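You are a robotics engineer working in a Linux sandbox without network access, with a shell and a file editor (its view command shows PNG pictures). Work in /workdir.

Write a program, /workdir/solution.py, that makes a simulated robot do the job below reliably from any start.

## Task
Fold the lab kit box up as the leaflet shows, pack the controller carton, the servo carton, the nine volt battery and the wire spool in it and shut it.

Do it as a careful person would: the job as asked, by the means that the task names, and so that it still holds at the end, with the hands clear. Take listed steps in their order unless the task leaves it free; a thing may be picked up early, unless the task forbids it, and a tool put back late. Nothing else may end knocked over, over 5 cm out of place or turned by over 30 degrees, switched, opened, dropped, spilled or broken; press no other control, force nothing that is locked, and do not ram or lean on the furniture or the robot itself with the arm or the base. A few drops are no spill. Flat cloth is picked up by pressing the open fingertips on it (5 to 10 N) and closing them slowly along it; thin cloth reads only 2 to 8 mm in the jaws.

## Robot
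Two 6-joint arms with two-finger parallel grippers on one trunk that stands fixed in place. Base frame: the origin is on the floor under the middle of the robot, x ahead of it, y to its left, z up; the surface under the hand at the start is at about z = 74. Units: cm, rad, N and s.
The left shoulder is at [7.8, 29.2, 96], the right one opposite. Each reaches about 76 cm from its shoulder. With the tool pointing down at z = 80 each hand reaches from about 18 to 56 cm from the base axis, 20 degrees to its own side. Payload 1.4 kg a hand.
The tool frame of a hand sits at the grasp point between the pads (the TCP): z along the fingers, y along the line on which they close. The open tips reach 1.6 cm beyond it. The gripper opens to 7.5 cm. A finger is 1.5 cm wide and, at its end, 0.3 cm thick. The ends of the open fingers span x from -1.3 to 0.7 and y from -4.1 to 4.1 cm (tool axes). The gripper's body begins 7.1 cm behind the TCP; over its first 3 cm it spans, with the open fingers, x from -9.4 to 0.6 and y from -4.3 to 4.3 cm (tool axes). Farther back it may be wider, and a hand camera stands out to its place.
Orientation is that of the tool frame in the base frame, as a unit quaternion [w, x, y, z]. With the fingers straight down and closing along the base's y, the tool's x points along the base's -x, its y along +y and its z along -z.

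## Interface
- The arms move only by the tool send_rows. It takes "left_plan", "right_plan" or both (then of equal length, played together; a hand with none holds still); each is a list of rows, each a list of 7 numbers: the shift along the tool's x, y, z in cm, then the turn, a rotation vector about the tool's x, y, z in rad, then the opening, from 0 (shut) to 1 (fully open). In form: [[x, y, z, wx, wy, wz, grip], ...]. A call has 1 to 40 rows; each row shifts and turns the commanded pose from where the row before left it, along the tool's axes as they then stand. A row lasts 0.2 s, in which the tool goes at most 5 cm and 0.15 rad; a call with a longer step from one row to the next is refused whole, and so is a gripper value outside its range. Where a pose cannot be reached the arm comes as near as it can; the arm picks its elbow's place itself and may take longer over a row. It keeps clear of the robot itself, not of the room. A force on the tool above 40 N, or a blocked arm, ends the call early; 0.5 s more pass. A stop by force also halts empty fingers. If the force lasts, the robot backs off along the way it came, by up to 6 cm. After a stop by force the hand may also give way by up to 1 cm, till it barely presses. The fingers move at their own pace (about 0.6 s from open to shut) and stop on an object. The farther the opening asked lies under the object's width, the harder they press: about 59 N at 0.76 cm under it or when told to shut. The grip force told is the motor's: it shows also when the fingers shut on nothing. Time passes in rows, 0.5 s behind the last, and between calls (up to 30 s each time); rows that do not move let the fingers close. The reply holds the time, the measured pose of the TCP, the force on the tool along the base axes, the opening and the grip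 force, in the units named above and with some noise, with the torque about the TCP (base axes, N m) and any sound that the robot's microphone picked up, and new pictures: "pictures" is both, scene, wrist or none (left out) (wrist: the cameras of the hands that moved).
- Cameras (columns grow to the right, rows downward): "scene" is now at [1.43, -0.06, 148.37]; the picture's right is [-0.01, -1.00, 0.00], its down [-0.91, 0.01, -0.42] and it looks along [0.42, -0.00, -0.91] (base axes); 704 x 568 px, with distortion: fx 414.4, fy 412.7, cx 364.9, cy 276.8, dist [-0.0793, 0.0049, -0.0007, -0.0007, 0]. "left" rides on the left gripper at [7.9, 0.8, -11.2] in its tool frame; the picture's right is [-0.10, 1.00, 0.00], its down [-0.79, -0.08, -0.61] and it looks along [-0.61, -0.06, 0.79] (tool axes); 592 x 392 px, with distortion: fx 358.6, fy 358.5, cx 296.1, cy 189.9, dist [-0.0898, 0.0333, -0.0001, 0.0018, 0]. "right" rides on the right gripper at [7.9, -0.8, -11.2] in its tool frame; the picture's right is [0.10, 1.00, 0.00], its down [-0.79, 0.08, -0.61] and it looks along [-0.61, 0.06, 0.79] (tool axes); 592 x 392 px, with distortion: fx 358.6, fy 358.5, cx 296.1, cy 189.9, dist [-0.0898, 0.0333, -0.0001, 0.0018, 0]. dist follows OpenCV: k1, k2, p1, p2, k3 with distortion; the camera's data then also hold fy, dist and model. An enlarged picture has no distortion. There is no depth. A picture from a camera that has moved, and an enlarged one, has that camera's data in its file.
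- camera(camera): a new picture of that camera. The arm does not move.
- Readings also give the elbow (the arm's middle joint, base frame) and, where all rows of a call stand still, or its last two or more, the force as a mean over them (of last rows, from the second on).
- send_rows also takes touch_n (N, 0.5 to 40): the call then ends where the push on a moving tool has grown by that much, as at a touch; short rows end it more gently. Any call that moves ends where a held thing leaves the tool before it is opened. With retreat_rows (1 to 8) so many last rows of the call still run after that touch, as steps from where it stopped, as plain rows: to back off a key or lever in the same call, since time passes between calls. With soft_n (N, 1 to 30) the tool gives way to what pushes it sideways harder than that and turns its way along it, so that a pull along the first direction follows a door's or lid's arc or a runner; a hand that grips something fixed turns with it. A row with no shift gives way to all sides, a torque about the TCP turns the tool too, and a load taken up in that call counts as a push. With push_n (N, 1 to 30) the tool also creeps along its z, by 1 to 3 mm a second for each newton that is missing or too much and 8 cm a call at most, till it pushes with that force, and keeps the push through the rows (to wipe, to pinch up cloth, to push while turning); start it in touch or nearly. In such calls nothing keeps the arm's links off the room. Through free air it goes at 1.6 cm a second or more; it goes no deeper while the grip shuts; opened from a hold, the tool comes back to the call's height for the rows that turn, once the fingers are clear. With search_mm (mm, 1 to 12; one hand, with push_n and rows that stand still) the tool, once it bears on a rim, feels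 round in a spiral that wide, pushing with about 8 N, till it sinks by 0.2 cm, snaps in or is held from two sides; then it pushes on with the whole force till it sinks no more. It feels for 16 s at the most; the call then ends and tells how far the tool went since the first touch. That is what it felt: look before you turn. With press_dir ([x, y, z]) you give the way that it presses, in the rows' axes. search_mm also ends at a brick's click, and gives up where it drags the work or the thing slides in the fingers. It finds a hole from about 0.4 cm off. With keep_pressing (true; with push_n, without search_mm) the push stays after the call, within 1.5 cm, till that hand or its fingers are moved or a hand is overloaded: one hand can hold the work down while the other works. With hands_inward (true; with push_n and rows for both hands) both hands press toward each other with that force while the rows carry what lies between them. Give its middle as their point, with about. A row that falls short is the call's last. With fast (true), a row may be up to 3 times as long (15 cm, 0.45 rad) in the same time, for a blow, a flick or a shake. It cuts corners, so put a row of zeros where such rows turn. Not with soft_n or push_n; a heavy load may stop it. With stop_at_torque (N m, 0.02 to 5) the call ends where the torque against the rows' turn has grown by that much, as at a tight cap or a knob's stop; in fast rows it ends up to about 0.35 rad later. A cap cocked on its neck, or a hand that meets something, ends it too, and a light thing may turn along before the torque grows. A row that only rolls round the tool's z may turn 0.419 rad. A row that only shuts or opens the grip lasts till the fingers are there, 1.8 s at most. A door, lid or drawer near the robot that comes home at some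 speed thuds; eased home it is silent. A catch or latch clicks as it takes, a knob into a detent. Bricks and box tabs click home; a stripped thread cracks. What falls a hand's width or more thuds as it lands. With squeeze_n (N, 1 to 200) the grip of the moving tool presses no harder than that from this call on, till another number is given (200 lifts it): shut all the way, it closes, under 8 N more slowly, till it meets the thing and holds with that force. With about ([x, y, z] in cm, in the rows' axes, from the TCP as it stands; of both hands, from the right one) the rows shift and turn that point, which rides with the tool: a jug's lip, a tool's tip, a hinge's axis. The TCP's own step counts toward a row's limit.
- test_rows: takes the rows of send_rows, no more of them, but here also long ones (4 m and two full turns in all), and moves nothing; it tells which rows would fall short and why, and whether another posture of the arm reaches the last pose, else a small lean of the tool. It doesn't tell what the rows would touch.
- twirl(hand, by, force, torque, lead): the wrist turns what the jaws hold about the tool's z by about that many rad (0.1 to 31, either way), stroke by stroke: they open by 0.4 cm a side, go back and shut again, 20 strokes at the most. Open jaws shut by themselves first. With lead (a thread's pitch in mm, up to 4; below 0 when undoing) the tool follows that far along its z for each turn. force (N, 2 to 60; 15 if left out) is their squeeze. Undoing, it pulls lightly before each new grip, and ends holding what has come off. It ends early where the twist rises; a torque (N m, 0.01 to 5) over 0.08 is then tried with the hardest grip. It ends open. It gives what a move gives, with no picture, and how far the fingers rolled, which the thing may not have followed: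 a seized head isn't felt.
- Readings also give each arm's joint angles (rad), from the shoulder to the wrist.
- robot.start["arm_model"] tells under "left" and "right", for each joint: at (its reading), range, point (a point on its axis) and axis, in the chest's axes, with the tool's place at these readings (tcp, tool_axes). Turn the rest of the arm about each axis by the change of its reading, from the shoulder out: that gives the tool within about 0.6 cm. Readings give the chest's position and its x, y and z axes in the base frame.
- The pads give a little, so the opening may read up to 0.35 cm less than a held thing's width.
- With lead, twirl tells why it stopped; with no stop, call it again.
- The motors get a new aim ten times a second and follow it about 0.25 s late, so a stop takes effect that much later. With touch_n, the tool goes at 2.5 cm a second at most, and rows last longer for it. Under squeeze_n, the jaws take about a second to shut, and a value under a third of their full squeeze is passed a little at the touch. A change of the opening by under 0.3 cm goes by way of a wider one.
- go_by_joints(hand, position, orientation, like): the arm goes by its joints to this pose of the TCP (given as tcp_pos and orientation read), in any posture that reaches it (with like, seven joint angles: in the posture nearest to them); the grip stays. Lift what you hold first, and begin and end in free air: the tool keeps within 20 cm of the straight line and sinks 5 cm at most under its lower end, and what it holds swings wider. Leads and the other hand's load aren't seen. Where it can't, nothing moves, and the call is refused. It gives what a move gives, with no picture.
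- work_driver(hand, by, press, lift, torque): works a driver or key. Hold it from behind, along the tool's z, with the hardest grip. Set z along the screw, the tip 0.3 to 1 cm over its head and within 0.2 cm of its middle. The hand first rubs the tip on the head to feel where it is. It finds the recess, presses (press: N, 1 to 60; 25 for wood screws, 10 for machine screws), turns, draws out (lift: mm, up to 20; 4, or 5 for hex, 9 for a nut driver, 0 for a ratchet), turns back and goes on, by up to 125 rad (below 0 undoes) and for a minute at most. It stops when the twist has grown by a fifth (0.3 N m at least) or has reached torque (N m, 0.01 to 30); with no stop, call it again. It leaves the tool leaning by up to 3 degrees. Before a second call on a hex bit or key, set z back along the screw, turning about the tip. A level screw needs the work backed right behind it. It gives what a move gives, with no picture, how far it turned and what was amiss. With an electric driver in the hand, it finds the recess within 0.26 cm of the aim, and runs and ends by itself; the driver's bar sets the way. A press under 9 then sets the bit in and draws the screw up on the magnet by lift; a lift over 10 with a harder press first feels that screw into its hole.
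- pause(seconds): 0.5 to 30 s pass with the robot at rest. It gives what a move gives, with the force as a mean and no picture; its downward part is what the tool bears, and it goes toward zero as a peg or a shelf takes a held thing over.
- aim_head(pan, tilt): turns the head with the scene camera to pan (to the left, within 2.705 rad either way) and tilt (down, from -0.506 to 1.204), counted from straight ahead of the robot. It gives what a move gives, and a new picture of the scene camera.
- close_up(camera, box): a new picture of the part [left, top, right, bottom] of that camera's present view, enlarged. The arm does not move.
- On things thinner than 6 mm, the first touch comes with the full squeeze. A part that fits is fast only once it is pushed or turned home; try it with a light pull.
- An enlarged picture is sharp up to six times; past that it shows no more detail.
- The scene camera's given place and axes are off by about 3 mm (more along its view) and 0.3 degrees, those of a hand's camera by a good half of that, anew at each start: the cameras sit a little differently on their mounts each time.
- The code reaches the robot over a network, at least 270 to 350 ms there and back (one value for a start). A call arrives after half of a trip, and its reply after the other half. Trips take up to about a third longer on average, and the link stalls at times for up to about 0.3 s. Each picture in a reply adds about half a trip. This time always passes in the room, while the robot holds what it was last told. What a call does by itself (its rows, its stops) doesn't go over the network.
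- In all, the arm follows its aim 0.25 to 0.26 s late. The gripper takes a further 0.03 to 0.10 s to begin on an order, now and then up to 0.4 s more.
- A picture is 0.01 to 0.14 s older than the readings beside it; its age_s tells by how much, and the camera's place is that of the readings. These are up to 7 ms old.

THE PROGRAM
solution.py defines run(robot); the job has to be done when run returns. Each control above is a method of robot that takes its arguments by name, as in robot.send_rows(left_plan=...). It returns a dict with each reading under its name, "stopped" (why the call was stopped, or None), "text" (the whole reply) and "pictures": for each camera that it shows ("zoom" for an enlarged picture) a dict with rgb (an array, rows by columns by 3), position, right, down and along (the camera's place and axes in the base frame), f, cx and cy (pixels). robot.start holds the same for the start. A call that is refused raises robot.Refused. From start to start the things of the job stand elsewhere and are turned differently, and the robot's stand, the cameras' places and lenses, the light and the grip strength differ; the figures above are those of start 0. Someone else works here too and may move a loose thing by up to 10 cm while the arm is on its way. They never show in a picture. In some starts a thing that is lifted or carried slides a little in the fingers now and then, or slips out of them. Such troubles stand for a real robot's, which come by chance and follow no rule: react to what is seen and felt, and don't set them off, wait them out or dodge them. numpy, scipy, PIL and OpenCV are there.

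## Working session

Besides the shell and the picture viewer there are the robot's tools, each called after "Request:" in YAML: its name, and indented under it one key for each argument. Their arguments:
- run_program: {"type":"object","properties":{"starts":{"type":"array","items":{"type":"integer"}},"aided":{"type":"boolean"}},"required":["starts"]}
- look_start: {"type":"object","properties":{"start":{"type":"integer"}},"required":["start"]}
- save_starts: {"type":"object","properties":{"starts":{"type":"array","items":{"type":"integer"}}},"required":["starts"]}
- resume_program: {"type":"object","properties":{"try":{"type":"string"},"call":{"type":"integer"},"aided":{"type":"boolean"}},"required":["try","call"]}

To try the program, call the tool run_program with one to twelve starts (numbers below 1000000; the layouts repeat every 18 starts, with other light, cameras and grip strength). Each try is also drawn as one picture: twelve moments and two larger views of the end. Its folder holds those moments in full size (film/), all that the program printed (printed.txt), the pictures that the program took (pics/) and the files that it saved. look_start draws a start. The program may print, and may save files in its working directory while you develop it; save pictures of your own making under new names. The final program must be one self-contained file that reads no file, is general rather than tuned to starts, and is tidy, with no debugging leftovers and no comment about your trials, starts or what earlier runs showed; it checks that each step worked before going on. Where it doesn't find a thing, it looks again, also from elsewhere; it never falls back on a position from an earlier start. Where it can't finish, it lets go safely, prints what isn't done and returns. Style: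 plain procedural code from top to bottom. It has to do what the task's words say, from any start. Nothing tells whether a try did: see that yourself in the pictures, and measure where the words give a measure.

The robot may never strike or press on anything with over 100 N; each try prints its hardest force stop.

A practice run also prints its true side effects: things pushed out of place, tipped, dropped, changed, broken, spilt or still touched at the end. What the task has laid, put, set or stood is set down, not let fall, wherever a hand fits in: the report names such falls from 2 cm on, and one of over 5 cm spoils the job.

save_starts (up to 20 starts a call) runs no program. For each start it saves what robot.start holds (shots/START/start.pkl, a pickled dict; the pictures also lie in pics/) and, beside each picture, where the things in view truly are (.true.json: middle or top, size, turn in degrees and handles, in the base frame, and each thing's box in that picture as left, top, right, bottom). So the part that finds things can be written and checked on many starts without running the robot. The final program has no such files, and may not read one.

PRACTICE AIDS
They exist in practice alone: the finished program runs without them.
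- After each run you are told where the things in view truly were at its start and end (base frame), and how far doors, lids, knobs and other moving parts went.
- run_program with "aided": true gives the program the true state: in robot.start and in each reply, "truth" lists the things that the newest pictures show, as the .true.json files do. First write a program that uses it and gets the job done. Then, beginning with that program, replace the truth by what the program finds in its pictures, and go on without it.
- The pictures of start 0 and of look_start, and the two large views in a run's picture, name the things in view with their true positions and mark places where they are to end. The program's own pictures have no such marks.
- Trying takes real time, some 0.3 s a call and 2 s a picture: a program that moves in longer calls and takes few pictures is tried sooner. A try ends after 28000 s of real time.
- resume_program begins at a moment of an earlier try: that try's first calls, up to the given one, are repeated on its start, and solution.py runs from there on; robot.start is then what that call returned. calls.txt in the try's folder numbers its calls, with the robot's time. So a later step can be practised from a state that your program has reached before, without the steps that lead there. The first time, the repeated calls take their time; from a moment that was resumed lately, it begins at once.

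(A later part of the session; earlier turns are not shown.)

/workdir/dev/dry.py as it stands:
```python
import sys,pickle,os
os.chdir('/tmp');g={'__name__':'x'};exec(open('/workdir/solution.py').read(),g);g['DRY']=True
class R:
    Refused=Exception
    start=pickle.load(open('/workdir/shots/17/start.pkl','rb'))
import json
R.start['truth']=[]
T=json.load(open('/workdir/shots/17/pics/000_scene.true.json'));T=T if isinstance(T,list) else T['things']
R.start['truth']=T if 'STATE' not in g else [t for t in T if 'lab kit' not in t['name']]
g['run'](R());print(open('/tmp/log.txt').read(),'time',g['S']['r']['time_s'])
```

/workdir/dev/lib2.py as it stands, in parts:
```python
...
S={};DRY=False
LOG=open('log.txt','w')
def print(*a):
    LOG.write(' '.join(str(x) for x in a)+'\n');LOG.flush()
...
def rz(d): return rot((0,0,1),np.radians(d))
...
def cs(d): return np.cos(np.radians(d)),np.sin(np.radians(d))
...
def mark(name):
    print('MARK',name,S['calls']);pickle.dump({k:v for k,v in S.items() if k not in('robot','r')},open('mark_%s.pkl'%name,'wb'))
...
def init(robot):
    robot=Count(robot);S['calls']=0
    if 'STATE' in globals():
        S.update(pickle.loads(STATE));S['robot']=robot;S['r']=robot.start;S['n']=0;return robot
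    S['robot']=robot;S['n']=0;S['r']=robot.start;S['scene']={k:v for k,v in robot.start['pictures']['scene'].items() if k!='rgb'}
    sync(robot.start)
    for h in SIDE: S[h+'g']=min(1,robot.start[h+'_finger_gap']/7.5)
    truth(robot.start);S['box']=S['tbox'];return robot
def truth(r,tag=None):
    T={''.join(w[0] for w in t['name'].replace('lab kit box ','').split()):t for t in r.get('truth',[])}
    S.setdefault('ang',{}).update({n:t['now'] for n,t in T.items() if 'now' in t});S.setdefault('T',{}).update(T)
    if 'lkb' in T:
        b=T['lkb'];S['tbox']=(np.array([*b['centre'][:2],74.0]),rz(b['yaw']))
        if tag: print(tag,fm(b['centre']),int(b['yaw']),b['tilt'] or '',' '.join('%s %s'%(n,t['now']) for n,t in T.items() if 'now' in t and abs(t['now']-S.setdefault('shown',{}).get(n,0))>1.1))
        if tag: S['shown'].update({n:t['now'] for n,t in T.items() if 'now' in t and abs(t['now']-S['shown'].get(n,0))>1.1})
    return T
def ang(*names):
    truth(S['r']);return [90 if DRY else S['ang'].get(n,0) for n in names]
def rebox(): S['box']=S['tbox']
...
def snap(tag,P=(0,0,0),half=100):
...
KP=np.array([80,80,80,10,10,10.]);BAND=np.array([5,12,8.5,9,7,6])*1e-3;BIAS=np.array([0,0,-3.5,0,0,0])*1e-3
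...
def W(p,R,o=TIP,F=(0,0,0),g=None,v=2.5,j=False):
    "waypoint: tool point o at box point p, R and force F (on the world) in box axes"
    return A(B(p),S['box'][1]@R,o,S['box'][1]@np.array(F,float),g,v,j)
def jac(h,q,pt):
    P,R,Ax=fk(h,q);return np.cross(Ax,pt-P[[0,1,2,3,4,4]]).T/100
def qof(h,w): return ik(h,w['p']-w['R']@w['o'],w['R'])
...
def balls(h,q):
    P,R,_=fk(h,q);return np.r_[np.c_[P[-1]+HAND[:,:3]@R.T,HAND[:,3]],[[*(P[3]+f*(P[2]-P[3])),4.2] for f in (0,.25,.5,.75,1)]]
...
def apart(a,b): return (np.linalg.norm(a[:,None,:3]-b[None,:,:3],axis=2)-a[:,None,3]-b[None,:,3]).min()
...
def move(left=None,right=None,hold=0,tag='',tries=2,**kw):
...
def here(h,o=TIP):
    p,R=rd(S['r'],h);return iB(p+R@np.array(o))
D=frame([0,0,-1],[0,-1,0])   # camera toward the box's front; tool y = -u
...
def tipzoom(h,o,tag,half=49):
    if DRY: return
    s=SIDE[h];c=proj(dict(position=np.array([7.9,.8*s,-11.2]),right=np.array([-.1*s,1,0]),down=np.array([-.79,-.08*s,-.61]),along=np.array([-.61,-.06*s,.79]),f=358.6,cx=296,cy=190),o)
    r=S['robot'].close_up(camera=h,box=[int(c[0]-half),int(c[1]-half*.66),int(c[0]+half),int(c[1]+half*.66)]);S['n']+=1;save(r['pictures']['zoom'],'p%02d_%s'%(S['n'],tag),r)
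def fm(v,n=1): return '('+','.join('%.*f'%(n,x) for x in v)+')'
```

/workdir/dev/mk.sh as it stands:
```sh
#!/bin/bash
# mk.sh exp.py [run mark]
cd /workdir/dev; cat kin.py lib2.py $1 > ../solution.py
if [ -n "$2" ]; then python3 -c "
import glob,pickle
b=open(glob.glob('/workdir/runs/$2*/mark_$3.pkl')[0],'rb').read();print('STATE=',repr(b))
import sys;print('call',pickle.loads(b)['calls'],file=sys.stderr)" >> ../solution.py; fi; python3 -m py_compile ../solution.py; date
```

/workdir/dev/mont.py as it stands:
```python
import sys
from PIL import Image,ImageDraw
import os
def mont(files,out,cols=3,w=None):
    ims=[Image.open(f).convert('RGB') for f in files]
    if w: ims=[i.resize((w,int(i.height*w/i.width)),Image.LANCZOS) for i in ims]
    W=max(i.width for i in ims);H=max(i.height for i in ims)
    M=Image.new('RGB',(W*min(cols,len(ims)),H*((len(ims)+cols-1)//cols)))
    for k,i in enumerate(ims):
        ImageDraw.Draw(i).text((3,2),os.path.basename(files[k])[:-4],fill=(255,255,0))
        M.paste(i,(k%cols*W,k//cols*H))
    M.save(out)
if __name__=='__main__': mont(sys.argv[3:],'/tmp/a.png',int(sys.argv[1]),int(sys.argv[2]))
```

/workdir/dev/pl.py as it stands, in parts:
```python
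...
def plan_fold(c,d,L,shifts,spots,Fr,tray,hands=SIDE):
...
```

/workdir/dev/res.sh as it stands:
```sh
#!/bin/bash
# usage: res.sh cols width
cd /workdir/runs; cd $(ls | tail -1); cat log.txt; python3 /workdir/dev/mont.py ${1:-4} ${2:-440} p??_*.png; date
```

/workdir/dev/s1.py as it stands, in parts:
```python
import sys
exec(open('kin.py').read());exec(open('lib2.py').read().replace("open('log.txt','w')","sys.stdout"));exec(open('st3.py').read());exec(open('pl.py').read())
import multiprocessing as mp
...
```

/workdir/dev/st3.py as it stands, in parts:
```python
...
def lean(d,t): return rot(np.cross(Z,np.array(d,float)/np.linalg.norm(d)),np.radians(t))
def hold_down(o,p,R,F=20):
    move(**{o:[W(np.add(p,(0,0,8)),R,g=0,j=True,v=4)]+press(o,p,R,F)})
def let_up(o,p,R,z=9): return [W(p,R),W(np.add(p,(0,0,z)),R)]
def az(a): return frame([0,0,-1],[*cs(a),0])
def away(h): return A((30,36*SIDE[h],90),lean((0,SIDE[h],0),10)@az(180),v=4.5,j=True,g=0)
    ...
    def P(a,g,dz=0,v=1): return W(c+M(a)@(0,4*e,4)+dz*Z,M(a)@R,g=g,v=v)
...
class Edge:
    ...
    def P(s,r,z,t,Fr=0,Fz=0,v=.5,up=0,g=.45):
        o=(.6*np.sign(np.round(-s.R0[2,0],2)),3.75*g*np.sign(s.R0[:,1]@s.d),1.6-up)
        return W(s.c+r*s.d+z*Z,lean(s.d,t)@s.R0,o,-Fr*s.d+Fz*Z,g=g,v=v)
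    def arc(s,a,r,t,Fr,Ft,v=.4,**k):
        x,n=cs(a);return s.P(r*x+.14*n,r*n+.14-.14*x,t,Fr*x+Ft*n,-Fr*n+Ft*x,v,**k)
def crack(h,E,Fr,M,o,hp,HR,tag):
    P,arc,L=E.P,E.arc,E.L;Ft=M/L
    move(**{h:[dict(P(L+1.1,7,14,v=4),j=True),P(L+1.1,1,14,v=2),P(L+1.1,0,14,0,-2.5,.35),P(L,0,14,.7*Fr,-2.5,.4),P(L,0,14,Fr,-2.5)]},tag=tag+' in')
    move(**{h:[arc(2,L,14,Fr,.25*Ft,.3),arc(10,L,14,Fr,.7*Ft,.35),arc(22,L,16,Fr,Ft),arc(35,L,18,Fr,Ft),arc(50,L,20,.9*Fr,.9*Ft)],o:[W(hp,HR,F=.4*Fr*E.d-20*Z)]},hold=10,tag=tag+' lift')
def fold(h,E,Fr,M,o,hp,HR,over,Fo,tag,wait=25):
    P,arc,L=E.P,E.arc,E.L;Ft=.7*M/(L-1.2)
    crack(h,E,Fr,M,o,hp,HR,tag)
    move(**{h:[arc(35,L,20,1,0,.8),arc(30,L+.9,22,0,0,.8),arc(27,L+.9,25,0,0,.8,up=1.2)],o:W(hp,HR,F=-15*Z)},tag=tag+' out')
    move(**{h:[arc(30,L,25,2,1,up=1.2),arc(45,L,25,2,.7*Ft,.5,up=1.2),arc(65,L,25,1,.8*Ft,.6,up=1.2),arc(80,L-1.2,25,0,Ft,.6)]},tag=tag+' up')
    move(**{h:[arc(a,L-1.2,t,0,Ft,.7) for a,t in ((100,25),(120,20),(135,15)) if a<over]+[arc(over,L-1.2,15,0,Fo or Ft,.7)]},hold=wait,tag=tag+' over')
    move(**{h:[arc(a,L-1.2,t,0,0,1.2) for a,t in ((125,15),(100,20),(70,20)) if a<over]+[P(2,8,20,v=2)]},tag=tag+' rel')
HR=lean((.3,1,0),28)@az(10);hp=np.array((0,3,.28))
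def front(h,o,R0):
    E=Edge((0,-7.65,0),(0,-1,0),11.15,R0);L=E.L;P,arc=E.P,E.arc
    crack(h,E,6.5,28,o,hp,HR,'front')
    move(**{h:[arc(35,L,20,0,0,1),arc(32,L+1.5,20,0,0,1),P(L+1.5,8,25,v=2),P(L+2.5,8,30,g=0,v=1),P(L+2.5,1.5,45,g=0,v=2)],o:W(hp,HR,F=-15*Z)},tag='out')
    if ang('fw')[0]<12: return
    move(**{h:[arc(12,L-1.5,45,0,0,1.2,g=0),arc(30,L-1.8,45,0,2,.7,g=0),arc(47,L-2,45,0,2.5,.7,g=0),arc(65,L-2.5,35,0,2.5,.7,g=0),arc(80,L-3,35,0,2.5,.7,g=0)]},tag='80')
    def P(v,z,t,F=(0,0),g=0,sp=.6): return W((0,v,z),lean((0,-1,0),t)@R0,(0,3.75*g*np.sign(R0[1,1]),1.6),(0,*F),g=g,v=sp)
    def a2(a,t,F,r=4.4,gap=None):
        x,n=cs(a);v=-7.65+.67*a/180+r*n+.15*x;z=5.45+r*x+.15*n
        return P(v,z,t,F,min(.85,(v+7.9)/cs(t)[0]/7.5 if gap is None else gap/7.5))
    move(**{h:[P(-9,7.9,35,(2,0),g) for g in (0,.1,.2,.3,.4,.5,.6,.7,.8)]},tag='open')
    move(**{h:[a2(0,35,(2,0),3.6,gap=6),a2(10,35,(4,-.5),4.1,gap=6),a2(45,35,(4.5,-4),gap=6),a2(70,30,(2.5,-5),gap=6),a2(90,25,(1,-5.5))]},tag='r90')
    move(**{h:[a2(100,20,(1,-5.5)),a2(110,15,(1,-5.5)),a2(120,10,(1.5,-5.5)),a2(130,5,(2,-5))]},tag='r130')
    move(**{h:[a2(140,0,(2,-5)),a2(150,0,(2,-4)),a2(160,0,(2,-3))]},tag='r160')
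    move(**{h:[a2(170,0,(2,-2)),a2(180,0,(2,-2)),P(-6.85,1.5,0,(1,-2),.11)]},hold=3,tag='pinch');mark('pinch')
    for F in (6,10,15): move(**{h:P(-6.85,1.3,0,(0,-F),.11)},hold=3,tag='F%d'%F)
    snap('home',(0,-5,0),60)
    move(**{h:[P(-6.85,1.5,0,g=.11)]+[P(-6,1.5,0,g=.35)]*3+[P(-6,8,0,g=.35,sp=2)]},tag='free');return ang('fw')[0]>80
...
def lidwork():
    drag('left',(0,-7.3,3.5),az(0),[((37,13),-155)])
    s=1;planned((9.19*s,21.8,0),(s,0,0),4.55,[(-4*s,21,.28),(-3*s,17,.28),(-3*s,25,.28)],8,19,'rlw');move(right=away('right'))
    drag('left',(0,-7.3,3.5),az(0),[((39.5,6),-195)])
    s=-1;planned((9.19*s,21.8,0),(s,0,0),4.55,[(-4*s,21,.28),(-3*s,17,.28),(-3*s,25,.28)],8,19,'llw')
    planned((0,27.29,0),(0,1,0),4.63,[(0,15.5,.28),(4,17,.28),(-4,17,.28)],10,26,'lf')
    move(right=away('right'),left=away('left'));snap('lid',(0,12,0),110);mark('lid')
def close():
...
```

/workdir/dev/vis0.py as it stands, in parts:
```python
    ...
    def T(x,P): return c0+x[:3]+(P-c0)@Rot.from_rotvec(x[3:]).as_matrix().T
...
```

```bash
/workdir/dev/res.sh 3 560
```

```text
lfe l (-7.4,-4.1,4.0) e(-0.1,0.0,-0.1) F(-2,4,-0) g0.2 | (37.0,4.3,74.1) -179  lfe 142.0 ls 88.6
lfe rel l (-5.6,-7.4,7.9) e(0.1,0.1,-0.1) F(2,-0,-2) g2.6 | (37.0,4.3,74.1) -179  lfe 81.4
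rfe l (6.3,-9.7,4.1) e(-0.2,-0.1,0.0) F(-2,1,-1) g0.2 | (37.0,4.3,74.3) -179 1 rfe 53.8 rs 88.4
rfe rel l (7.3,-10.7,8.2) e(-0.1,-0.1,0.1) F(-0,0,-2) g2.6 | (37.0,4.3,74.1) -179  rfe 17.1
rfe l (7.3,-4.2,4.0) e(0.1,-0.1,-0.0) F(-2,-0,0) g0.2 | (37.0,4.3,74.2) -179  rfe 141.0
rfe rel l (5.6,-7.5,7.9) e(-0.1,-0.0,-0.2) F(1,0,-1) g2.6 | (37.0,4.3,74.1) -179  rfe 79.8
lbe r (-7.3,4.2,4.2) e(-0.0,0.1,0.2) F(-3,-2,0) g0.2 | (37.0,4.3,74.2) -179  lbe 141.2 ls 90.2
lbe rel r (-5.6,7.3,8.2) e(0.1,-0.1,0.1) F(6,5,-2) g2.6 | (37.0,4.3,74.2) -179  lbe 81.0
rbe r (6.6,9.7,3.8) e(0.1,0.1,-0.2) F(-2,-2,-2) g0.2 | (37.0,4.3,74.1) -179  rbe 55.3
rbe rel r (7.3,10.4,8.1) e(-0.1,-0.2,0.0) F(-0,-1,-1) g2.6 | (37.0,4.3,74.2) -179  rbe 18.7
rbe r (7.4,4.2,4.1) e(0.1,0.0,0.0) F(2,3,0) g0.2 | (37.0,4.3,74.2) -179  rbe 142.2
rbe rel r (5.7,7.4,8.0) e(-0.1,-0.1,-0.1) F(1,-0,-1) g2.6 | (37.0,4.3,74.1) -179  rbe 80.5
MARK ears 80
front in l (-0.2,-18.4,-0.0) e(-0.2,0.4,-0.0) F(6,-10,4) g3.5 | (37.0,4.3,74.1) -179  
front lift l (-0.1,-12.4,8.6) e(-0.1,2.5,0.0) F(-0,-1,-2) g3.4 r (0.5,3.3,0.1) e(0.5,0.3,-0.1) F(1,4,25) g0.0 | (37.0,4.3,74.1) -179  
out l (-0.3,-21.4,1.5) e(-0.3,-0.1,0.0) F(4,2,1) g0.0 r (0.4,3.4,0.2) e(0.4,0.4,-0.1) F(0,-0,18) g0.0 | (37.0,4.3,74.1) -179  
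  [1 front] t=337 (37.0,4.3,74.1) -180  
MARK front 88
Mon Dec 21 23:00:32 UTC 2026
```

View /tmp/a.png

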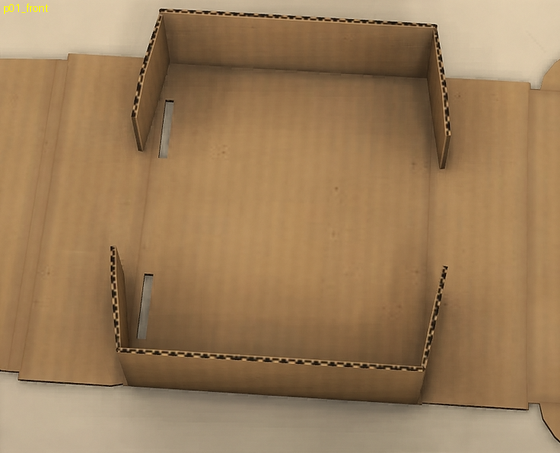

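```bash
cd /workdir/dev; cat st3.py - > e22.py <<'EOF'
def trial(h,t,Fr,Fd,steps=False,g=.45):
    E=Edge((0,-7.65,0),(0,-1,0),11.15,az(0));L=E.L;P,arc=E.P,E.arc;Ft=2.5;o=P(L,0,t)['o']
    move(**{h:[P(L-.8,2.5,t,v=2),P(L-.8,1,t,v=2),P(L-.8,.28,t,0,-3,.4),P(L-.8,1.2,t),P(L+1.1,1,t,v=2)]});A0=ang('fw','wt','iw')
    r=move(**{h:[P(L+1.1,0,t,0,-Fd,.35),P(L,0,t,.7*Fr,-Fd,.4),P(L,0,t,Fr,-Fd)]});a=here(h,o)
    if steps:
        tipzoom(h,o,'in',30)
        for z,F in((0,0),(.15,.3),(.4,.6)): move(**{h:P(L,z,t,Fr,F,.3)});tipzoom(h,o,'z%s'%z,30);print('   ',fm(here(h,o),2),ang('fw','wt','iw'))
    move(**{h:[arc(2,L,t,Fr,.25*Ft,.3),arc(8,L,t,Fr,.6*Ft,.35)]});b=here(h,o);A_=ang('fw','wt','iw')
    print(t,Fr,Fd,A0,fm(a,2),fm(b),'lift %.1f'%(np.radians(A_)@(11.15,5.8,5.15)),A_)
    move(**{h:[P(L+1.2,2,t,v=1.)]});rebox()
def run(robot):
    robot=init(robot);truth(robot.start);rebox()
    move(left=away('left'),right=W(hp+9*Z,HR,g=0,j=True));hold_down('right',hp,HR,20);rebox()
    move(left=W((0,-20,6),az(0),j=True,g=.45))
    for i in range(3): trial('left',14,6.5,2.5)
    for i in range(2): trial('left',14,6.5,2.5,True)
    for t,Fr,Fd in ((8,6.5,2.5),(8,10,2.5),(14,10,2.5),(14,4,2.5),(14,6.5,1),(14,6.5,5),(22,6.5,2.5)):
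        for i in range(2): trial('left',t,Fr,Fd)
EOF
./mk.sh e22.py 038 ears; python3 dry.py | tail -1
```

```text
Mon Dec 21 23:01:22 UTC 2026
 time 171.10000000000002call 80
```

Request:
resume_program:
  try: "038_start17"
  call: 80
  aided: true

```text
start 17: the program ran to its end; ended at 484 s after 93 calls; force stops 0; side effects: kit box is still touched; picture: runs/039_start17/film.png
truly, at the start (base frame, cm): lab kit box middle [42.3, 5.2, 74.1], turned -85.0 degrees; controller carton middle [34.1, 37.4, 75.0], turned 147.0 degrees; lab kit box inside top [42.5, 5.3, 74.3], turned -85.0 degrees; servo carton middle [45.9, 29.2, 75.0], turned 92.0 degrees; nine volt battery middle [34.3, -15.4, 74.8], turned 24.0 degrees; wire spool middle [43.7, -24.8, 75.0], turned -83.0 degrees; lab kit box right front ear middle [33.2, -7.9, 74.1], turned to -0.0 degrees (shut 90.0, open 0.0); lab kit box right side middle [43.4, -7.0, 74.1], turned to 0.0 degrees (shut 90.0, open 0.0); lab kit box front wall middle [32.0, 4.3, 74.1], turned to -0.0 degrees (shut 90.0, open 0.0); lab kit box wall top middle [29.0, 4.0, 74.1], turned to -0.0 degrees (shut 90.0, open 0.0); lab kit box inner wall middle [26.1, 3.8, 74.1], turned to -0.0 degrees (shut 90.0, open 0.0); lab kit box right back ear middle [53.6, -6.1, 74.1], turned to 0.0 degrees (shut 90.0, open 0.0); lab kit box left front ear middle [31.0, 16.6, 74.1], turned to -0.0 degrees (shut 90.0, open 0.0); lab kit box back wall middle [52.6, 6.2, 74.1], turned to -0.0 degrees (shut 90.0, open 0.0); lab kit box left side middle [41.2, 17.5, 74.1], turned to 0.0 degrees (shut 90.0, open 0.0); lab kit box right lid wing middle [63.7, -4.1, 74.1], turned to 0.0 degrees (shut 90.0, open 0.0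)
truly, at the end (base frame, cm): lab kit box middle [37.1, 4.1, 74.1], turned -180.0 degrees; controller carton middle [34.1, 37.4, 75.0], turned 147.0 degrees; lab kit box inside top [37.1, 3.9, 74.3], turned -180.0 degrees; servo carton middle [45.9, 29.2, 75.0], turned 92.0 degrees; lab kit box inner wall middle [37.0, 20.3, 74.2], turned to 0.0 degrees (shut 90.0, open 0.0); lab kit box back wall middle [37.1, -6.3, 74.1], turned to 0.1 degrees (shut 90.0, open 0.0); lab kit box wall top middle [37.0, 17.4, 74.2], turned to -0.1 degrees (shut 90.0, open 0.0); lab kit box right back ear middle [30.3, -3.8, 76.9], turned to 80.4 degrees (shut 90.0, open 0.0); lab kit box left back ear middle [43.9, -3.7, 76.8], turned to 80.8 degrees (shut 90.0, open 0.0); lab kit box front wall middle [37.0, 14.4, 74.2], turned to -0.0 degrees (shut 90.0, open 0.0); lab kit box right side middle [27.4, 4.0, 76.8], turned to 88.6 degrees (shut 90.0, open 0.0); lab kit box left side middle [46.7, 4.1, 76.8], turned to 89.7 degrees (shut 90.0, open 0.0); lab kit box left front ear middle [43.8, 11.9, 76.8], turned to 81.2 degrees (shut 90.0, open 0.0); lab kit box right front ear middle [30.2, 11.9, 76.9], turned to 79.3 degrees (shut 90.0, open 0.0); lab kit box lid middle [37.2, -16.1, 74.2], turned to -0.1 degrees (shut 90.0, open 0.0); lab kit box right lid wing middle [26.0, -16.5, 74.2], turned to 0.0 degrees (shut 90.0, open 0.0)
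truly, parts that move: lab kit box right front ear turns from 90 (shut) to 0 (open) degrees: -0 at the start, -42.4 to 141.1 on the way, 79.3 at the end; lab kit box right side turns from 90 (shut) to 0 (open) degrees: 0 at the start, 0 to 94.1 on the way, 88.6 at the end; lab kit box front wall turns from 90 (shut) to 0 (open) degrees: -0 at the start, -0.1 to 5.9 on the way, -0 at the end; lab kit box wall top turns from 90 (shut) to 0 (open) degrees: -0 at the start, -0.1 to 6 on the way, -0.1 at the end; lab kit box inner wall turns from 90 (shut) to 0 (open) degrees: -0 at the start, -0.1 to 5.6 on the way, 0 at the end; lab kit box right back ear turns from 90 (shut) to 0 (open) degrees: 0 at the start, -42.3 to 142.3 on the way, 80.4 at the end; lab kit box left front ear turns from 90 (shut) to 0 (open) degrees: -0 at the start, -41.8 to 142.1 on the way, 81.2 at the end; lab kit box back wall turns from 90 (shut) to 0 (open) degrees: -0 at the start, -0.6 to 0.7 on the way, 0.1 at the end
```

```bash
/workdir/dev/res.sh 4 440 | grep -v '^  \['
```

```text
14 6.5 2.5 [-0.0, 0.0, -0.1] (0.02,-18.42,-0.00) (0.0,-18.3,1.7) lift 1.7 [5.0, 4.1, 3.6]
14 6.5 2.5 [-0.0, -0.0, 0.0] (-0.16,-18.38,-0.06) (-0.2,-18.2,1.8) lift 1.7 [5.0, 4.1, 3.6]
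14 6.5 2.5 [-0.0, -0.1, 0.0] (-0.18,-18.38,-0.03) (-0.2,-18.3,1.7) lift 1.7 [5.2, 3.8, 3.3]
    (-0.14,-18.47,0.01) [-0.0, -0.0, 0.0]
    (-0.16,-18.46,0.26) [1.1, -0.0, 0.0]
    (-0.15,-18.46,0.53) [2.1, 0.6, 0.3]
14 6.5 2.5 [-0.0, -0.0, 0.0] (-0.13,-18.47,-0.03) (-0.2,-18.3,1.7) lift 1.7 [5.0, 4.1, 3.7]
    (-0.18,-18.44,0.02) [0.1, -0.0, 0.0]
    (-0.20,-18.47,0.11) [0.2, -0.0, 0.0]
    (-0.20,-18.45,0.50) [2.0, 0.5, 0.2]
14 6.5 2.5 [-0.0, -0.0, 0.0] (-0.16,-18.45,-0.05) (-0.2,-18.3,1.7) lift 1.7 [4.9, 4.1, 3.6]
8 6.5 2.5 [-0.0, -0.0, 0.0] (-0.13,-18.41,-0.06) (-0.2,-18.3,1.7) lift 1.7 [5.0, 4.1, 3.6]
8 6.5 2.5 [-0.0, -0.1, 0.0] (0.02,-18.42,-0.07) (-0.0,-18.3,1.8) lift 1.8 [5.5, 3.9, 3.4]
8 10 2.5 [-0.0, -0.0, 0.0] (-0.19,-18.26,-0.04) (-0.2,-18.1,1.7) lift 1.7 [4.4, 4.7, 4.2]
8 10 2.5 [-0.0, -0.0, 0.0] (-0.01,-18.23,-0.05) (-0.1,-18.1,1.6) lift 1.6 [4.2, 4.1, 3.7]
14 10 2.5 [-0.0, -0.0, 0.0] (-0.15,-18.32,0.00) (-0.2,-18.2,1.8) lift 1.8 [4.1, 5.4, 5.0]
14 10 2.5 [-0.0, -0.0, 0.0] (-0.30,-18.32,-0.00) (-0.3,-18.1,1.9) lift 1.8 [3.7, 6.0, 5.6]
14 4 2.5 [-0.0, -0.0, 0.0] (-0.28,-18.54,-0.04) (-0.3,-18.4,1.6) lift 1.6 [5.4, 3.1, 2.6]
14 4 2.5 [-0.0, -0.0, 0.0] (-0.16,-18.51,-0.01) (-0.2,-18.4,1.8) lift 1.8 [5.9, 3.4, 2.9]
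14 6.5 1 [-0.0, -0.0, 0.0] (-0.31,-18.41,0.01) (-0.4,-15.3,2.4) lift 0.4 [0.6, 1.2, 1.3]
14 6.5 1 [-0.0, -0.0, 0.0] (-0.08,-18.38,0.00) (0.2,-15.8,2.1) lift 0.2 [0.0, 0.8, 0.9]
14 6.5 5 [-0.0, -0.0, 0.0] (-0.25,-18.43,-0.04) (-0.3,-18.3,1.7) lift 1.7 [5.4, 3.7, 3.3]
14 6.5 5 [-0.0, -0.0, -0.0] (-0.20,-18.43,-0.06) (0.3,-15.6,2.3) lift 0.2 [-0.0, 0.7, 0.9]
22 6.5 2.5 [-0.0, -0.0, 0.0] (-0.30,-18.45,0.04) (0.1,-15.6,2.6) lift 0.0 [-0.0, -0.0, 0.0]
22 6.5 2.5 [-0.0, -0.0, 0.0] (-0.30,-18.44,0.02) (-0.1,-15.6,2.6) lift -0.0 [-0.0, -0.1, 0.0]
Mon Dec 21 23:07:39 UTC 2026
```

View /tmp/a.png

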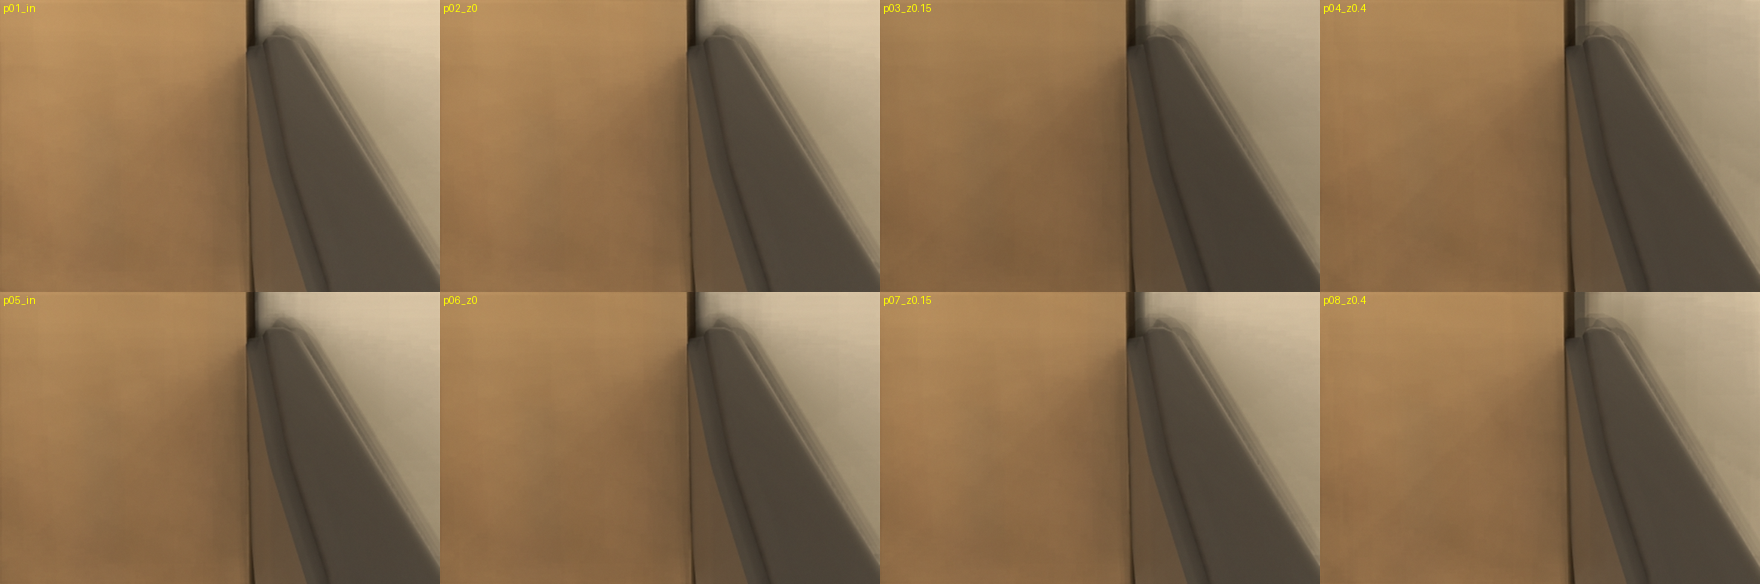

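```bash
cd /workdir/dev; python3 - <<'EOF'
s=open('st3.py').read()
a=s.index('def crack');b=s.index('def fold(')
s=s[:a]+'''def crack(h,E,Fr,M,o,hp,HR,tag,t=5):
    L=E.L;Ft=M/L;P=lambda *a,**k:E.P(*a,**k,g=.9);arc=lambda *a:E.arc(*a,g=.9)
    move(**{h:[dict(P(L+1.1,7,t,v=4),j=True),P(L+1.1,1,t,v=2),P(L+1.1,0,t,0,-3,.35),P(L,0,t,.7*Fr,-3,.4),P(L,0,t,Fr,-3)]},tag=tag+' in')
    move(**{h:[arc(2,L,t,Fr,.25*Ft,.3),arc(10,L,t,Fr,.7*Ft,.35),arc(22,L,t+2,Fr,Ft),arc(35,L,t+5,Fr,Ft),arc(48,L,t+9,.9*Fr,.9*Ft)],o:[W(hp,HR,F=.4*Fr*E.d-20*Z)]},hold=10,tag=tag+' lift')
'''+s[b:]
s=s.replace("[arc(35,L,20,1,0,.8),arc(30,L+.9,22,0,0,.8),arc(27,L+.9,25,0,0,.8,up=1.2)]","[arc(33,L,14,1,0,.8,g=.9),arc(28,L+1.5,18,0,0,.8,g=.9)]+[arc(28,L+1.5,20,0,0,g=g) for g in (.8,.7,.6,.5,.45)]+[arc(27,L+.9,25,0,0,.8,up=1.2)]")
s=s.replace("[arc(35,L,20,0,0,1),arc(32,L+1.5,20,0,0,1),P(L+1.5,8,25,v=2),P(L+2.5,8,30,g=0,v=1)","[arc(33,L,14,0,0,1,g=.9),arc(30,L+1.5,18,0,0,1,g=.9),P(L+1.5,8,25,v=2,g=.9),P(L+2.5,8,25,g=0,v=.7)")
open('st3.py','w').write(s)
EOF
cat st3.py pl.py - > e23.py <<'EOF'
def trial(h,t,Fr,Fd):
    E=Edge((0,-7.65,0),(0,-1,0),11.15,az(0));L=E.L;P=lambda *a,**k:E.P(*a,**k,g=.9);arc=lambda *a:E.arc(*a,g=.9);Ft=2.5;o=P(L,0,t)['o']
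    move(**{h:[P(L-.8,2.5,t,v=2),P(L-.8,1,t,v=2),P(L-.8,.28,t,0,-3,.4),P(L-.8,1.2,t),P(L+1.1,1,t,v=2),P(L+1.1,0,t,0,-Fd,.35),P(L,0,t,.7*Fr,-Fd,.4),P(L,0,t,Fr,-Fd)]});a=here(h,o)
    move(**{h:[arc(2,L,t,Fr,.25*Ft,.3),arc(8,L,t,Fr,.6*Ft,.35)]});b=here(h,o);A_=ang('fw','wt','iw')
    print(t,Fr,Fd,fm(a,2),fm(b),'lift %.1f'%(np.radians(A_)@(11.15,5.8,5.15)))
    move(**{h:[P(L+1.2,2,t,v=1.)]});rebox()
def run(robot):
    robot=init(robot);truth(robot.start);rebox()
    move(left=away('left'),right=W(hp+9*Z,HR,g=0,j=True));hold_down('right',hp,HR,20);rebox()
    move(left=W((0,-17,6),az(0),j=True,g=.9))
    for t in (2,5,8):
        for Fr,Fd in ((6.5,1),(6.5,5),(10,1),(4,2.5)): trial('left',t,Fr,Fd)
    ok=front('left','right',az(0))
    move(right=let_up('right',hp,HR));rebox();move(right=away('right'),left=away('left'));snap('front',half=75);mark('front')
    if ok: lidwork();close()
EOF
./mk.sh e23.py 038 ears; python3 dry.py | tail -n +13
```

```text
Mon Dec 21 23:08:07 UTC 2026
MARK pinch 80
MARK front 80
rlw 1.593686779835764 right [-3.   17.    0.28] (1, 12, 0, -40, 22, 0)
llw 1.6333333333333333 right [ 4.   21.    0.28] (-1, -22, 0, -40, 22, -75)
lf 1.5782098148499415 right [ 0.   15.5   0.28] (-1, 0, 0, 0, 22, 75)
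MARK lid 80
MARK shut 80
 time 337.3call 80
```

Request:
resume_program:
  try: "038_start17"
  call: 80
  aided: true

```text
start 17: the program ran to its end; ended at 485 s after 68 calls; force stops 0; side effects: kit box lid is still touched; kit box right dust is still touched; picture: runs/040_start17/film.png
truly, at the start (base frame, cm): lab kit box middle [42.3, 5.2, 74.1], turned -85.0 degrees; controller carton middle [34.1, 37.4, 75.0], turned 147.0 degrees; lab kit box inside top [42.5, 5.3, 74.3], turned -85.0 degrees; servo carton middle [45.9, 29.2, 75.0], turned 92.0 degrees; nine volt battery middle [34.3, -15.4, 74.8], turned 24.0 degrees; wire spool middle [43.7, -24.8, 75.0], turned -83.0 degrees; lab kit box right front ear middle [33.2, -7.9, 74.1], turned to -0.0 degrees (shut 90.0, open 0.0); lab kit box right side middle [43.4, -7.0, 74.1], turned to 0.0 degrees (shut 90.0, open 0.0); lab kit box front wall middle [32.0, 4.3, 74.1], turned to -0.0 degrees (shut 90.0, open 0.0); lab kit box wall top middle [29.0, 4.0, 74.1], turned to -0.0 degrees (shut 90.0, open 0.0); lab kit box inner wall middle [26.1, 3.8, 74.1], turned to -0.0 degrees (shut 90.0, open 0.0); lab kit box right back ear middle [53.6, -6.1, 74.1], turned to 0.0 degrees (shut 90.0, open 0.0); lab kit box left front ear middle [31.0, 16.6, 74.1], turned to -0.0 degrees (shut 90.0, open 0.0); lab kit box back wall middle [52.6, 6.2, 74.1], turned to -0.0 degrees (shut 90.0, open 0.0); lab kit box left side middle [41.2, 17.5, 74.1], turned to 0.0 degrees (shut 90.0, open 0.0); lab kit box right lid wing middle [63.7, -4.1, 74.1], turned to 0.0 degrees (shut 90.0, open 0.0)
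truly, at the end (base frame, cm): lab kit box middle [36.9, 12.7, 74.2], turned -155.0 degrees; controller carton middle [34.1, 37.4, 75.0], turned 147.0 degrees; lab kit box inside top [36.9, 12.6, 74.3], turned -155.0 degrees; servo carton middle [45.9, 29.2, 75.0], turned 92.0 degrees; lab kit box right lid wing middle [35.3, -10.5, 74.1], turned to 0.0 degrees (shut 90.0, open 0.0); lab kit box lid middle [45.3, -5.5, 74.1], turned to 0.1 degrees (shut 90.0, open 0.0); lab kit box back wall middle [41.2, 3.4, 74.1], turned to -0.1 degrees (shut 90.0, open 0.0); lab kit box left back ear middle [46.3, 8.5, 76.8], turned to 80.1 degrees (shut 90.0, open 0.0); lab kit box left lid wing middle [55.7, -1.1, 74.2], turned to 0.2 degrees (shut 90.0, open 0.0); lab kit box right back ear middle [34.0, 2.8, 76.8], turned to 79.7 degrees (shut 90.0, open 0.0); lab kit box lid flap middle [49.3, -14.0, 74.1], turned to 0.0 degrees (shut 90.0, open 0.0); lab kit box left side middle [45.7, 16.8, 76.8], turned to 89.2 degrees (shut 90.0, open 0.0); lab kit box right side middle [28.1, 8.7, 76.8], turned to 89.2 degrees (shut 90.0, open 0.0); lab kit box inner wall middle [33.9, 19.1, 77.0], turned to 100.2 degrees (shut 90.0, open 0.0); lab kit box wall top middle [33.8, 19.4, 79.5], turned to 78.9 degrees (shut 90.0, open 0.0); lab kit box front wall middle [33.6, 19.7, 76.8], turned to 89.6 degrees (shut 90.0, open 0.0)
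truly, parts that move: lab kit box right front ear turns from 90 (shut) to 0 (open) degrees: -0 at the start, -0 to 98.3 on the way, 89.6 at the end; lab kit box right side turns from 90 (shut) to 0 (open) degrees: 0 at the start, 0 to 90 on the way, 89.2 at the end; lab kit box front wall turns from 90 (shut) to 0 (open) degrees: -0 at the start, -0 to 90.9 on the way, 89.6 at the end; lab kit box wall top turns from 90 (shut) to 0 (open) degrees: -0 at the start, -0.1 to 97 on the way, 78.9 at the end; lab kit box inner wall turns from 90 (shut) to 0 (open) degrees: -0 at the start, -0 to 104.8 on the way, 100.2 at the end; lab kit box right back ear turns from 90 (shut) to 0 (open) degrees: 0 at the start, 0 to 80.5 on the way, 79.7 at the end; lab kit box left front ear turns from 90 (shut) to 0 (open) degrees: -0 at the start, -0 to 98.2 on the way, 89.6 at the end; lab kit box back wall turns from 90 (shut) to 0 (open) degrees: -0 at the start, -1.1 to 0.1 on the way, -0.1 at the end
```

```bash
/workdir/dev/res.sh 3 560
```

```text
2 6.5 1 (-0.10,-18.38,-0.12) (-0.2,-18.3,1.5) lift 1.6
2 6.5 5 (-0.21,-18.38,-0.17) (-0.3,-18.3,1.5) lift 1.6
2 10 1 (-0.32,-18.21,-0.10) (-0.3,-18.1,1.5) lift 1.6
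2 4 2.5 (-0.14,-18.52,-0.14) (-0.2,-18.4,1.6) lift 1.8
5 6.5 1 (-0.24,-18.40,-0.10) (-0.3,-18.3,1.6) lift 1.6
5 6.5 5 (-0.21,-18.40,-0.13) (-0.2,-18.3,1.7) lift 1.7
5 10 1 (-0.17,-18.27,-0.09) (-0.2,-18.1,1.6) lift 1.6
5 4 2.5 (-0.19,-18.47,-0.10) (-0.3,-18.4,1.6) lift 1.6
8 6.5 1 (-0.23,-18.38,-0.08) (-0.2,-18.3,1.6) lift 1.6
8 6.5 5 (-0.20,-18.41,-0.12) (-0.2,-18.3,1.5) lift 1.5
8 10 1 (-0.22,-18.23,-0.06) (-0.3,-18.1,1.6) lift 1.6
8 4 2.5 (-0.27,-18.57,-0.10) (-0.3,-18.5,1.5) lift 1.6
front in l (-0.1,-18.5,-0.1) e(-0.1,0.3,-0.1) F(5,-8,2) g6.8 | (37.1,4.1,74.1) -180  
front lift l (-0.2,-14.2,8.2) e(-0.2,1.0,-0.1) F(-0,-4,-0) g6.8 r (0.6,3.3,0.2) e(0.6,0.3,-0.1) F(-1,2,19) g0.0 | (37.1,4.1,74.1) -180  iw 12.3 wt 13.3 fw 39.2 rs 86.0 lfe 83.1 ls 87.3 rfe 81.4
out l (-0.4,-21.4,1.5) e(-0.4,-0.1,-0.0) F(3,2,2) g0.0 r (0.5,3.3,0.2) e(0.5,0.3,-0.1) F(-0,0,15) g0.0 | (37.1,4.1,74.1) -180  iw 0.8 wt 0.7 fw 16.6 rfe 79.6 lfe 81.4
80 l (-0.3,-8.5,8.5) e(-0.3,0.7,0.3) F(-4,-1,-2) g0.0 | (37.1,4.1,74.1) -180  iw 5.3 wt 6.3 fw 81.9 lfe 88.5 rfe 88.3 rs 83.7 ls 85.3
open l (-0.2,-8.4,8.0) e(-0.2,0.6,0.1) F(-1,0,2) g6.0 | (37.1,4.1,74.1) -180  iw 3.8 wt 4.5 fw 85.3
r90 l (0.0,-3.7,5.5) e(0.0,-0.8,-0.1) F(2,-4,8) g5.4 | (37.1,4.1,74.1) -180  wt 66.3 iw 24.7 fw 90.9 lfe 98.2 rfe 98.3 rs 85.3
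   >> r130 stopped in row 8 (left hand): the held thing left the tool; the commanded pose is now the measured one
r130 l (0.0,-3.8,2.5) e(0.0,0.1,-0.2) F(-2,-0,3) g4.0 | (37.1,4.2,74.1) -180  iw 35.5 wt 97.0 fw 89.2 lfe 89.6 rfe 89.6 rs 90.0 ls 90.0
   >> r160 stopped in row 3 (left hand): the held thing left the tool; the commanded pose is now the measured one
   >>  stopped in row 2 (left hand): the held thing left the tool; the commanded pose is now the measured one
r160 l (-0.1,-5.5,1.6) e(-0.1,0.2,0.3) F(-1,-3,7) g2.2 | (37.1,4.1,74.1) -180  iw 66.1 wt 94.5
pinch l (-0.3,-5.9,1.7) e(-0.3,0.9,0.2) F(-2,1,0) g0.9 | (37.3,3.1,74.2) -180 1 iw 104.8 wt 75.5
MARK pinch 132
F6 l (-0.3,-6.0,1.6) e(-0.3,0.8,0.3) F(-2,2,11) g0.8 | (37.3,3.1,74.2) -180 1 
F10 l (-0.3,-6.1,1.6) e(-0.3,0.8,0.3) F(-0,1,13) g0.8 | (37.3,3.1,74.2) -180 1 
F15 l (-0.2,-6.1,1.5) e(-0.2,0.8,0.2) F(1,1,19) g0.8 | (37.3,3.1,74.2) -180 1 
  [1 home] t=450 (37.3,3.1,74.3) -180 1 
free l (0.2,-5.7,8.0) e(0.2,0.3,0.0) F(2,-3,-3) g2.6 | (37.3,3.2,74.2) -180  wt 77.0 iw 102.0
  [2 front] t=459 (37.3,3.2,74.2) -180  
MARK front 140
take l (0.0,-7.2,3.4) e(0.0,0.1,-0.1) F(1,-1,2) g0.9 | (37.3,3.0,74.2) -180  iw 103.4
drag l (-0.0,-7.3,3.5) e(-0.0,-0.0,-0.1) F(-2,2,-1) g0.9 | (36.9,12.7,74.2) -155  
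drop l (0.0,-7.5,9.5) e(0.0,-0.2,0.0) F(2,-1,-4) g3.0 | (36.9,12.7,74.2) -155  iw 102.0
rlw 1.5876673425784915 right [-3.   17.    0.28] (1, 12, 0, -40, 22, 0)
rlw in r (13.5,21.9,-0.0) e(-0.3,0.1,-0.0) F(14,-0,3) g6.8 | (36.9,12.7,74.2) -155  iw 100.3 wt 78.7
   >> rlw lift left hand out of reach, approached as far as the arm can: row 1 (row 1: the arm would meet the other arm; short by 2.7 cm and 0.087 rad)
   >> rlw lift right hand out of reach, approached as far as the arm can: row 1 (row 1: the arm would meet the other arm; short by 0.9 cm and 0.017 rad)
ABORT
  [3 abort] t=485 (36.9,12.7,74.2) -155  
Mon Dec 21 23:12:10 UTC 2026
```

View /tmp/a.png

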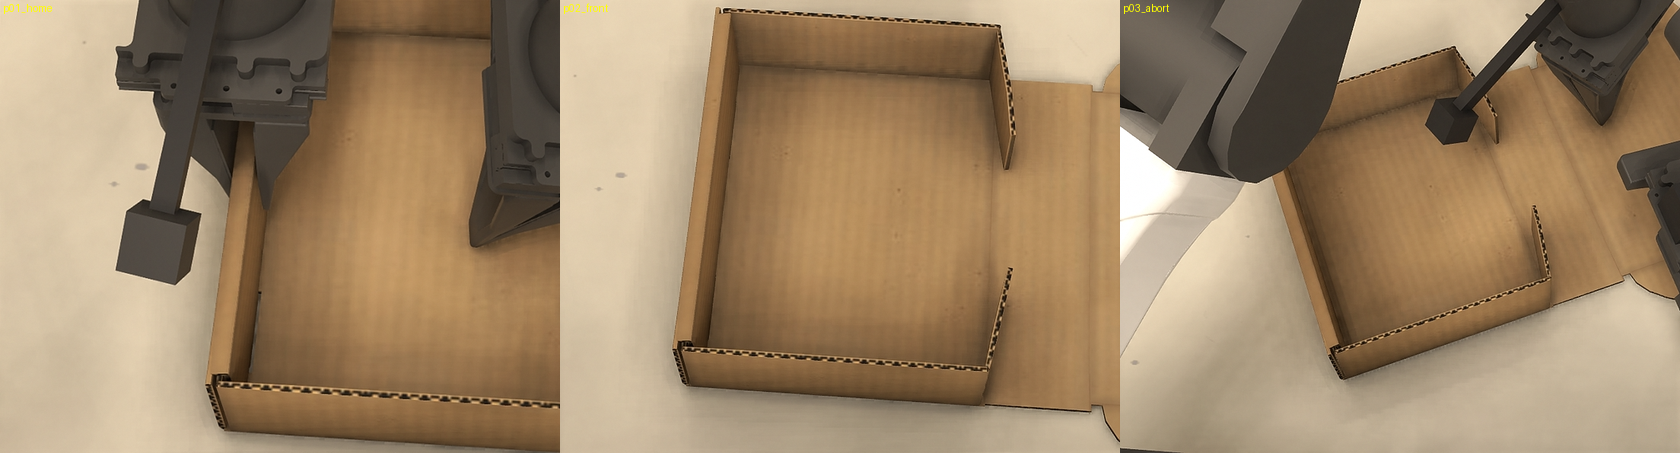

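```bash
cd /workdir/dev; python3 - <<'EOF'
import sys,pickle
exec(open('kin.py').read());exec(open('lib2.py').read().replace("open('log.txt','w')","sys.stdout"));exec(open('st3.py').read());exec(open('pl.py').read())
p=pickle.load(open('../runs/040_start17/p03_abort.pkl','rb'));print(p['last'].keys());print(p['last']['text'])
def cmd(h,w):
    q,m=qof(h,w);return q+(jac(h,q,w['p']).T@w['F'])*(1/KP+FLEX)
def two(wl,wr,tag):
    a,b=balls('left',cmd('left',wl)),balls('right',cmd('right',wr));D=np.linalg.norm(a[:,None,:3]-b[None,:,:3],axis=2)-a[:,None,3]-b[None,:,3]
    print(tag,'actual %.1f'%apart(balls('left',qof('left',wl)[0]),balls('right',qof('right',wr)[0])),'cmd %.1f'%D.min(),np.unravel_index(D.argmin(),D.shape))
S['box']=(np.array([36.9,12.7,74.]),rz(-155));s=1
m,h,E,o,p,R,info=plan_fold((9.19*s,21.8,0),(s,0,0),4.55,(0,),[(-4*s,21,.28),(-3*s,17,.28),(-3*s,25,.28)],8,True)
two(W(p,R,F=(0,0,-20)),E.P(4.55,0,5,8,-3,g=.9),'in ok');two(W(p,R,F=(3.2,0,-20)),E.arc(2,4.55,5,8,1,g=.9),'lift fails')
S['box']=(np.array([39.9,3.8,74.]),rz(-88));s=1;d=np.array([1,0,0])
x,n=cs(149);X,N=cs(159)
two(W((-3.5,0,.28),lean((-1,0,0),22)@D,F=(0,0,-12)),W((9.65+4.2*x+.14*n)*d+(.14+4.2*n-.14*x)*Z,lean(d,10)@D,(0,.25,1.6),19*(-N*d+X*Z)),'side ok')
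EOF
```

```text
dict_keys(['stopped', 'text', 'time_s', 'left_tcp_pos', 'left_orientation', 'left_wrist_force', 'left_ft_torque', 'left_finger_gap', 'left_grip_force', 'left_joint angles', 'left_elbow', 'left hand out of reach, approached as far as the arm can', 'right_tcp_pos', 'right_orientation', 'right_wrist_force', 'right_ft_torque', 'right_finger_gap', 'right_grip_force', 'right_joint angles', 'right_elbow', 'right hand out of reach, approached as far as the arm can', "left joints allow a turn about the tool's z of", "right joints allow a turn about the tool's z of", 'chest position', 'chest axes', 'head pan, tilt', 'truth'])
time_s: 484.8
left_tcp_pos: [46.02, -0.77, 75.55]
left_orientation: [0.087, 0.291, 0.94, -0.152]
left_wrist_force: [0.8, 0.3, 22.2]
left_ft_torque: [-0.03, 0.13, -0.01]
left_finger_gap: 0.0
left_grip_force: 42.2
left_joint angles: [0.574, 1.07, 0.0, 1.119, 0.698, 1.326, 0.007]
left_elbow: [27.1, 16.34, 108.8]
left hand out of reach, approached as far as the arm can: row 1 (row 1: the arm would meet the other arm; short by 2.7 cm and 0.087 rad)
right_tcp_pos: [36.93, -11.06, 75.96]
right_orientation: [-0.097, 0.844, -0.522, -0.07]
right_wrist_force: [-9.7, -3.7, 0.3]
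right_ft_torque: [-0.06, 0.1, 0.02]
right_finger_gap: 6.82
right_grip_force: 4.1
right_joint angles: [0.572, 0.564, 0.0, 2.033, 0.429, 1.36, -1.45]
right_elbow: [19.42, -21.43, 118.51]
right hand out of reach, approached as far as the arm can: row 1 (row 1: the arm would meet the other arm; short by 0.9 cm and 0.017 rad)
left joints allow a turn about the tool's z of: [0.0, -2.094]
right joints allow a turn about the tool's z of: [0.0, -0.524]
chest position: [-0.03, -0.01, 96.01]
chest axes: [[1.0, 0.0, 0.0005], [0.0, 1.0, 0.0001], [-0.0005, -0.0001, 1.0]]
head pan, tilt: [0.077, 1.136]
in ok actual 7.6 cmd 4.8 (np.int64(11), np.int64(6))
lift fails actual 7.6 cmd 3.2 (np.int64(11), np.int64(6))
side ok actual 7.3 cmd 7.2 (np.int64(6), np.int64(5))
```

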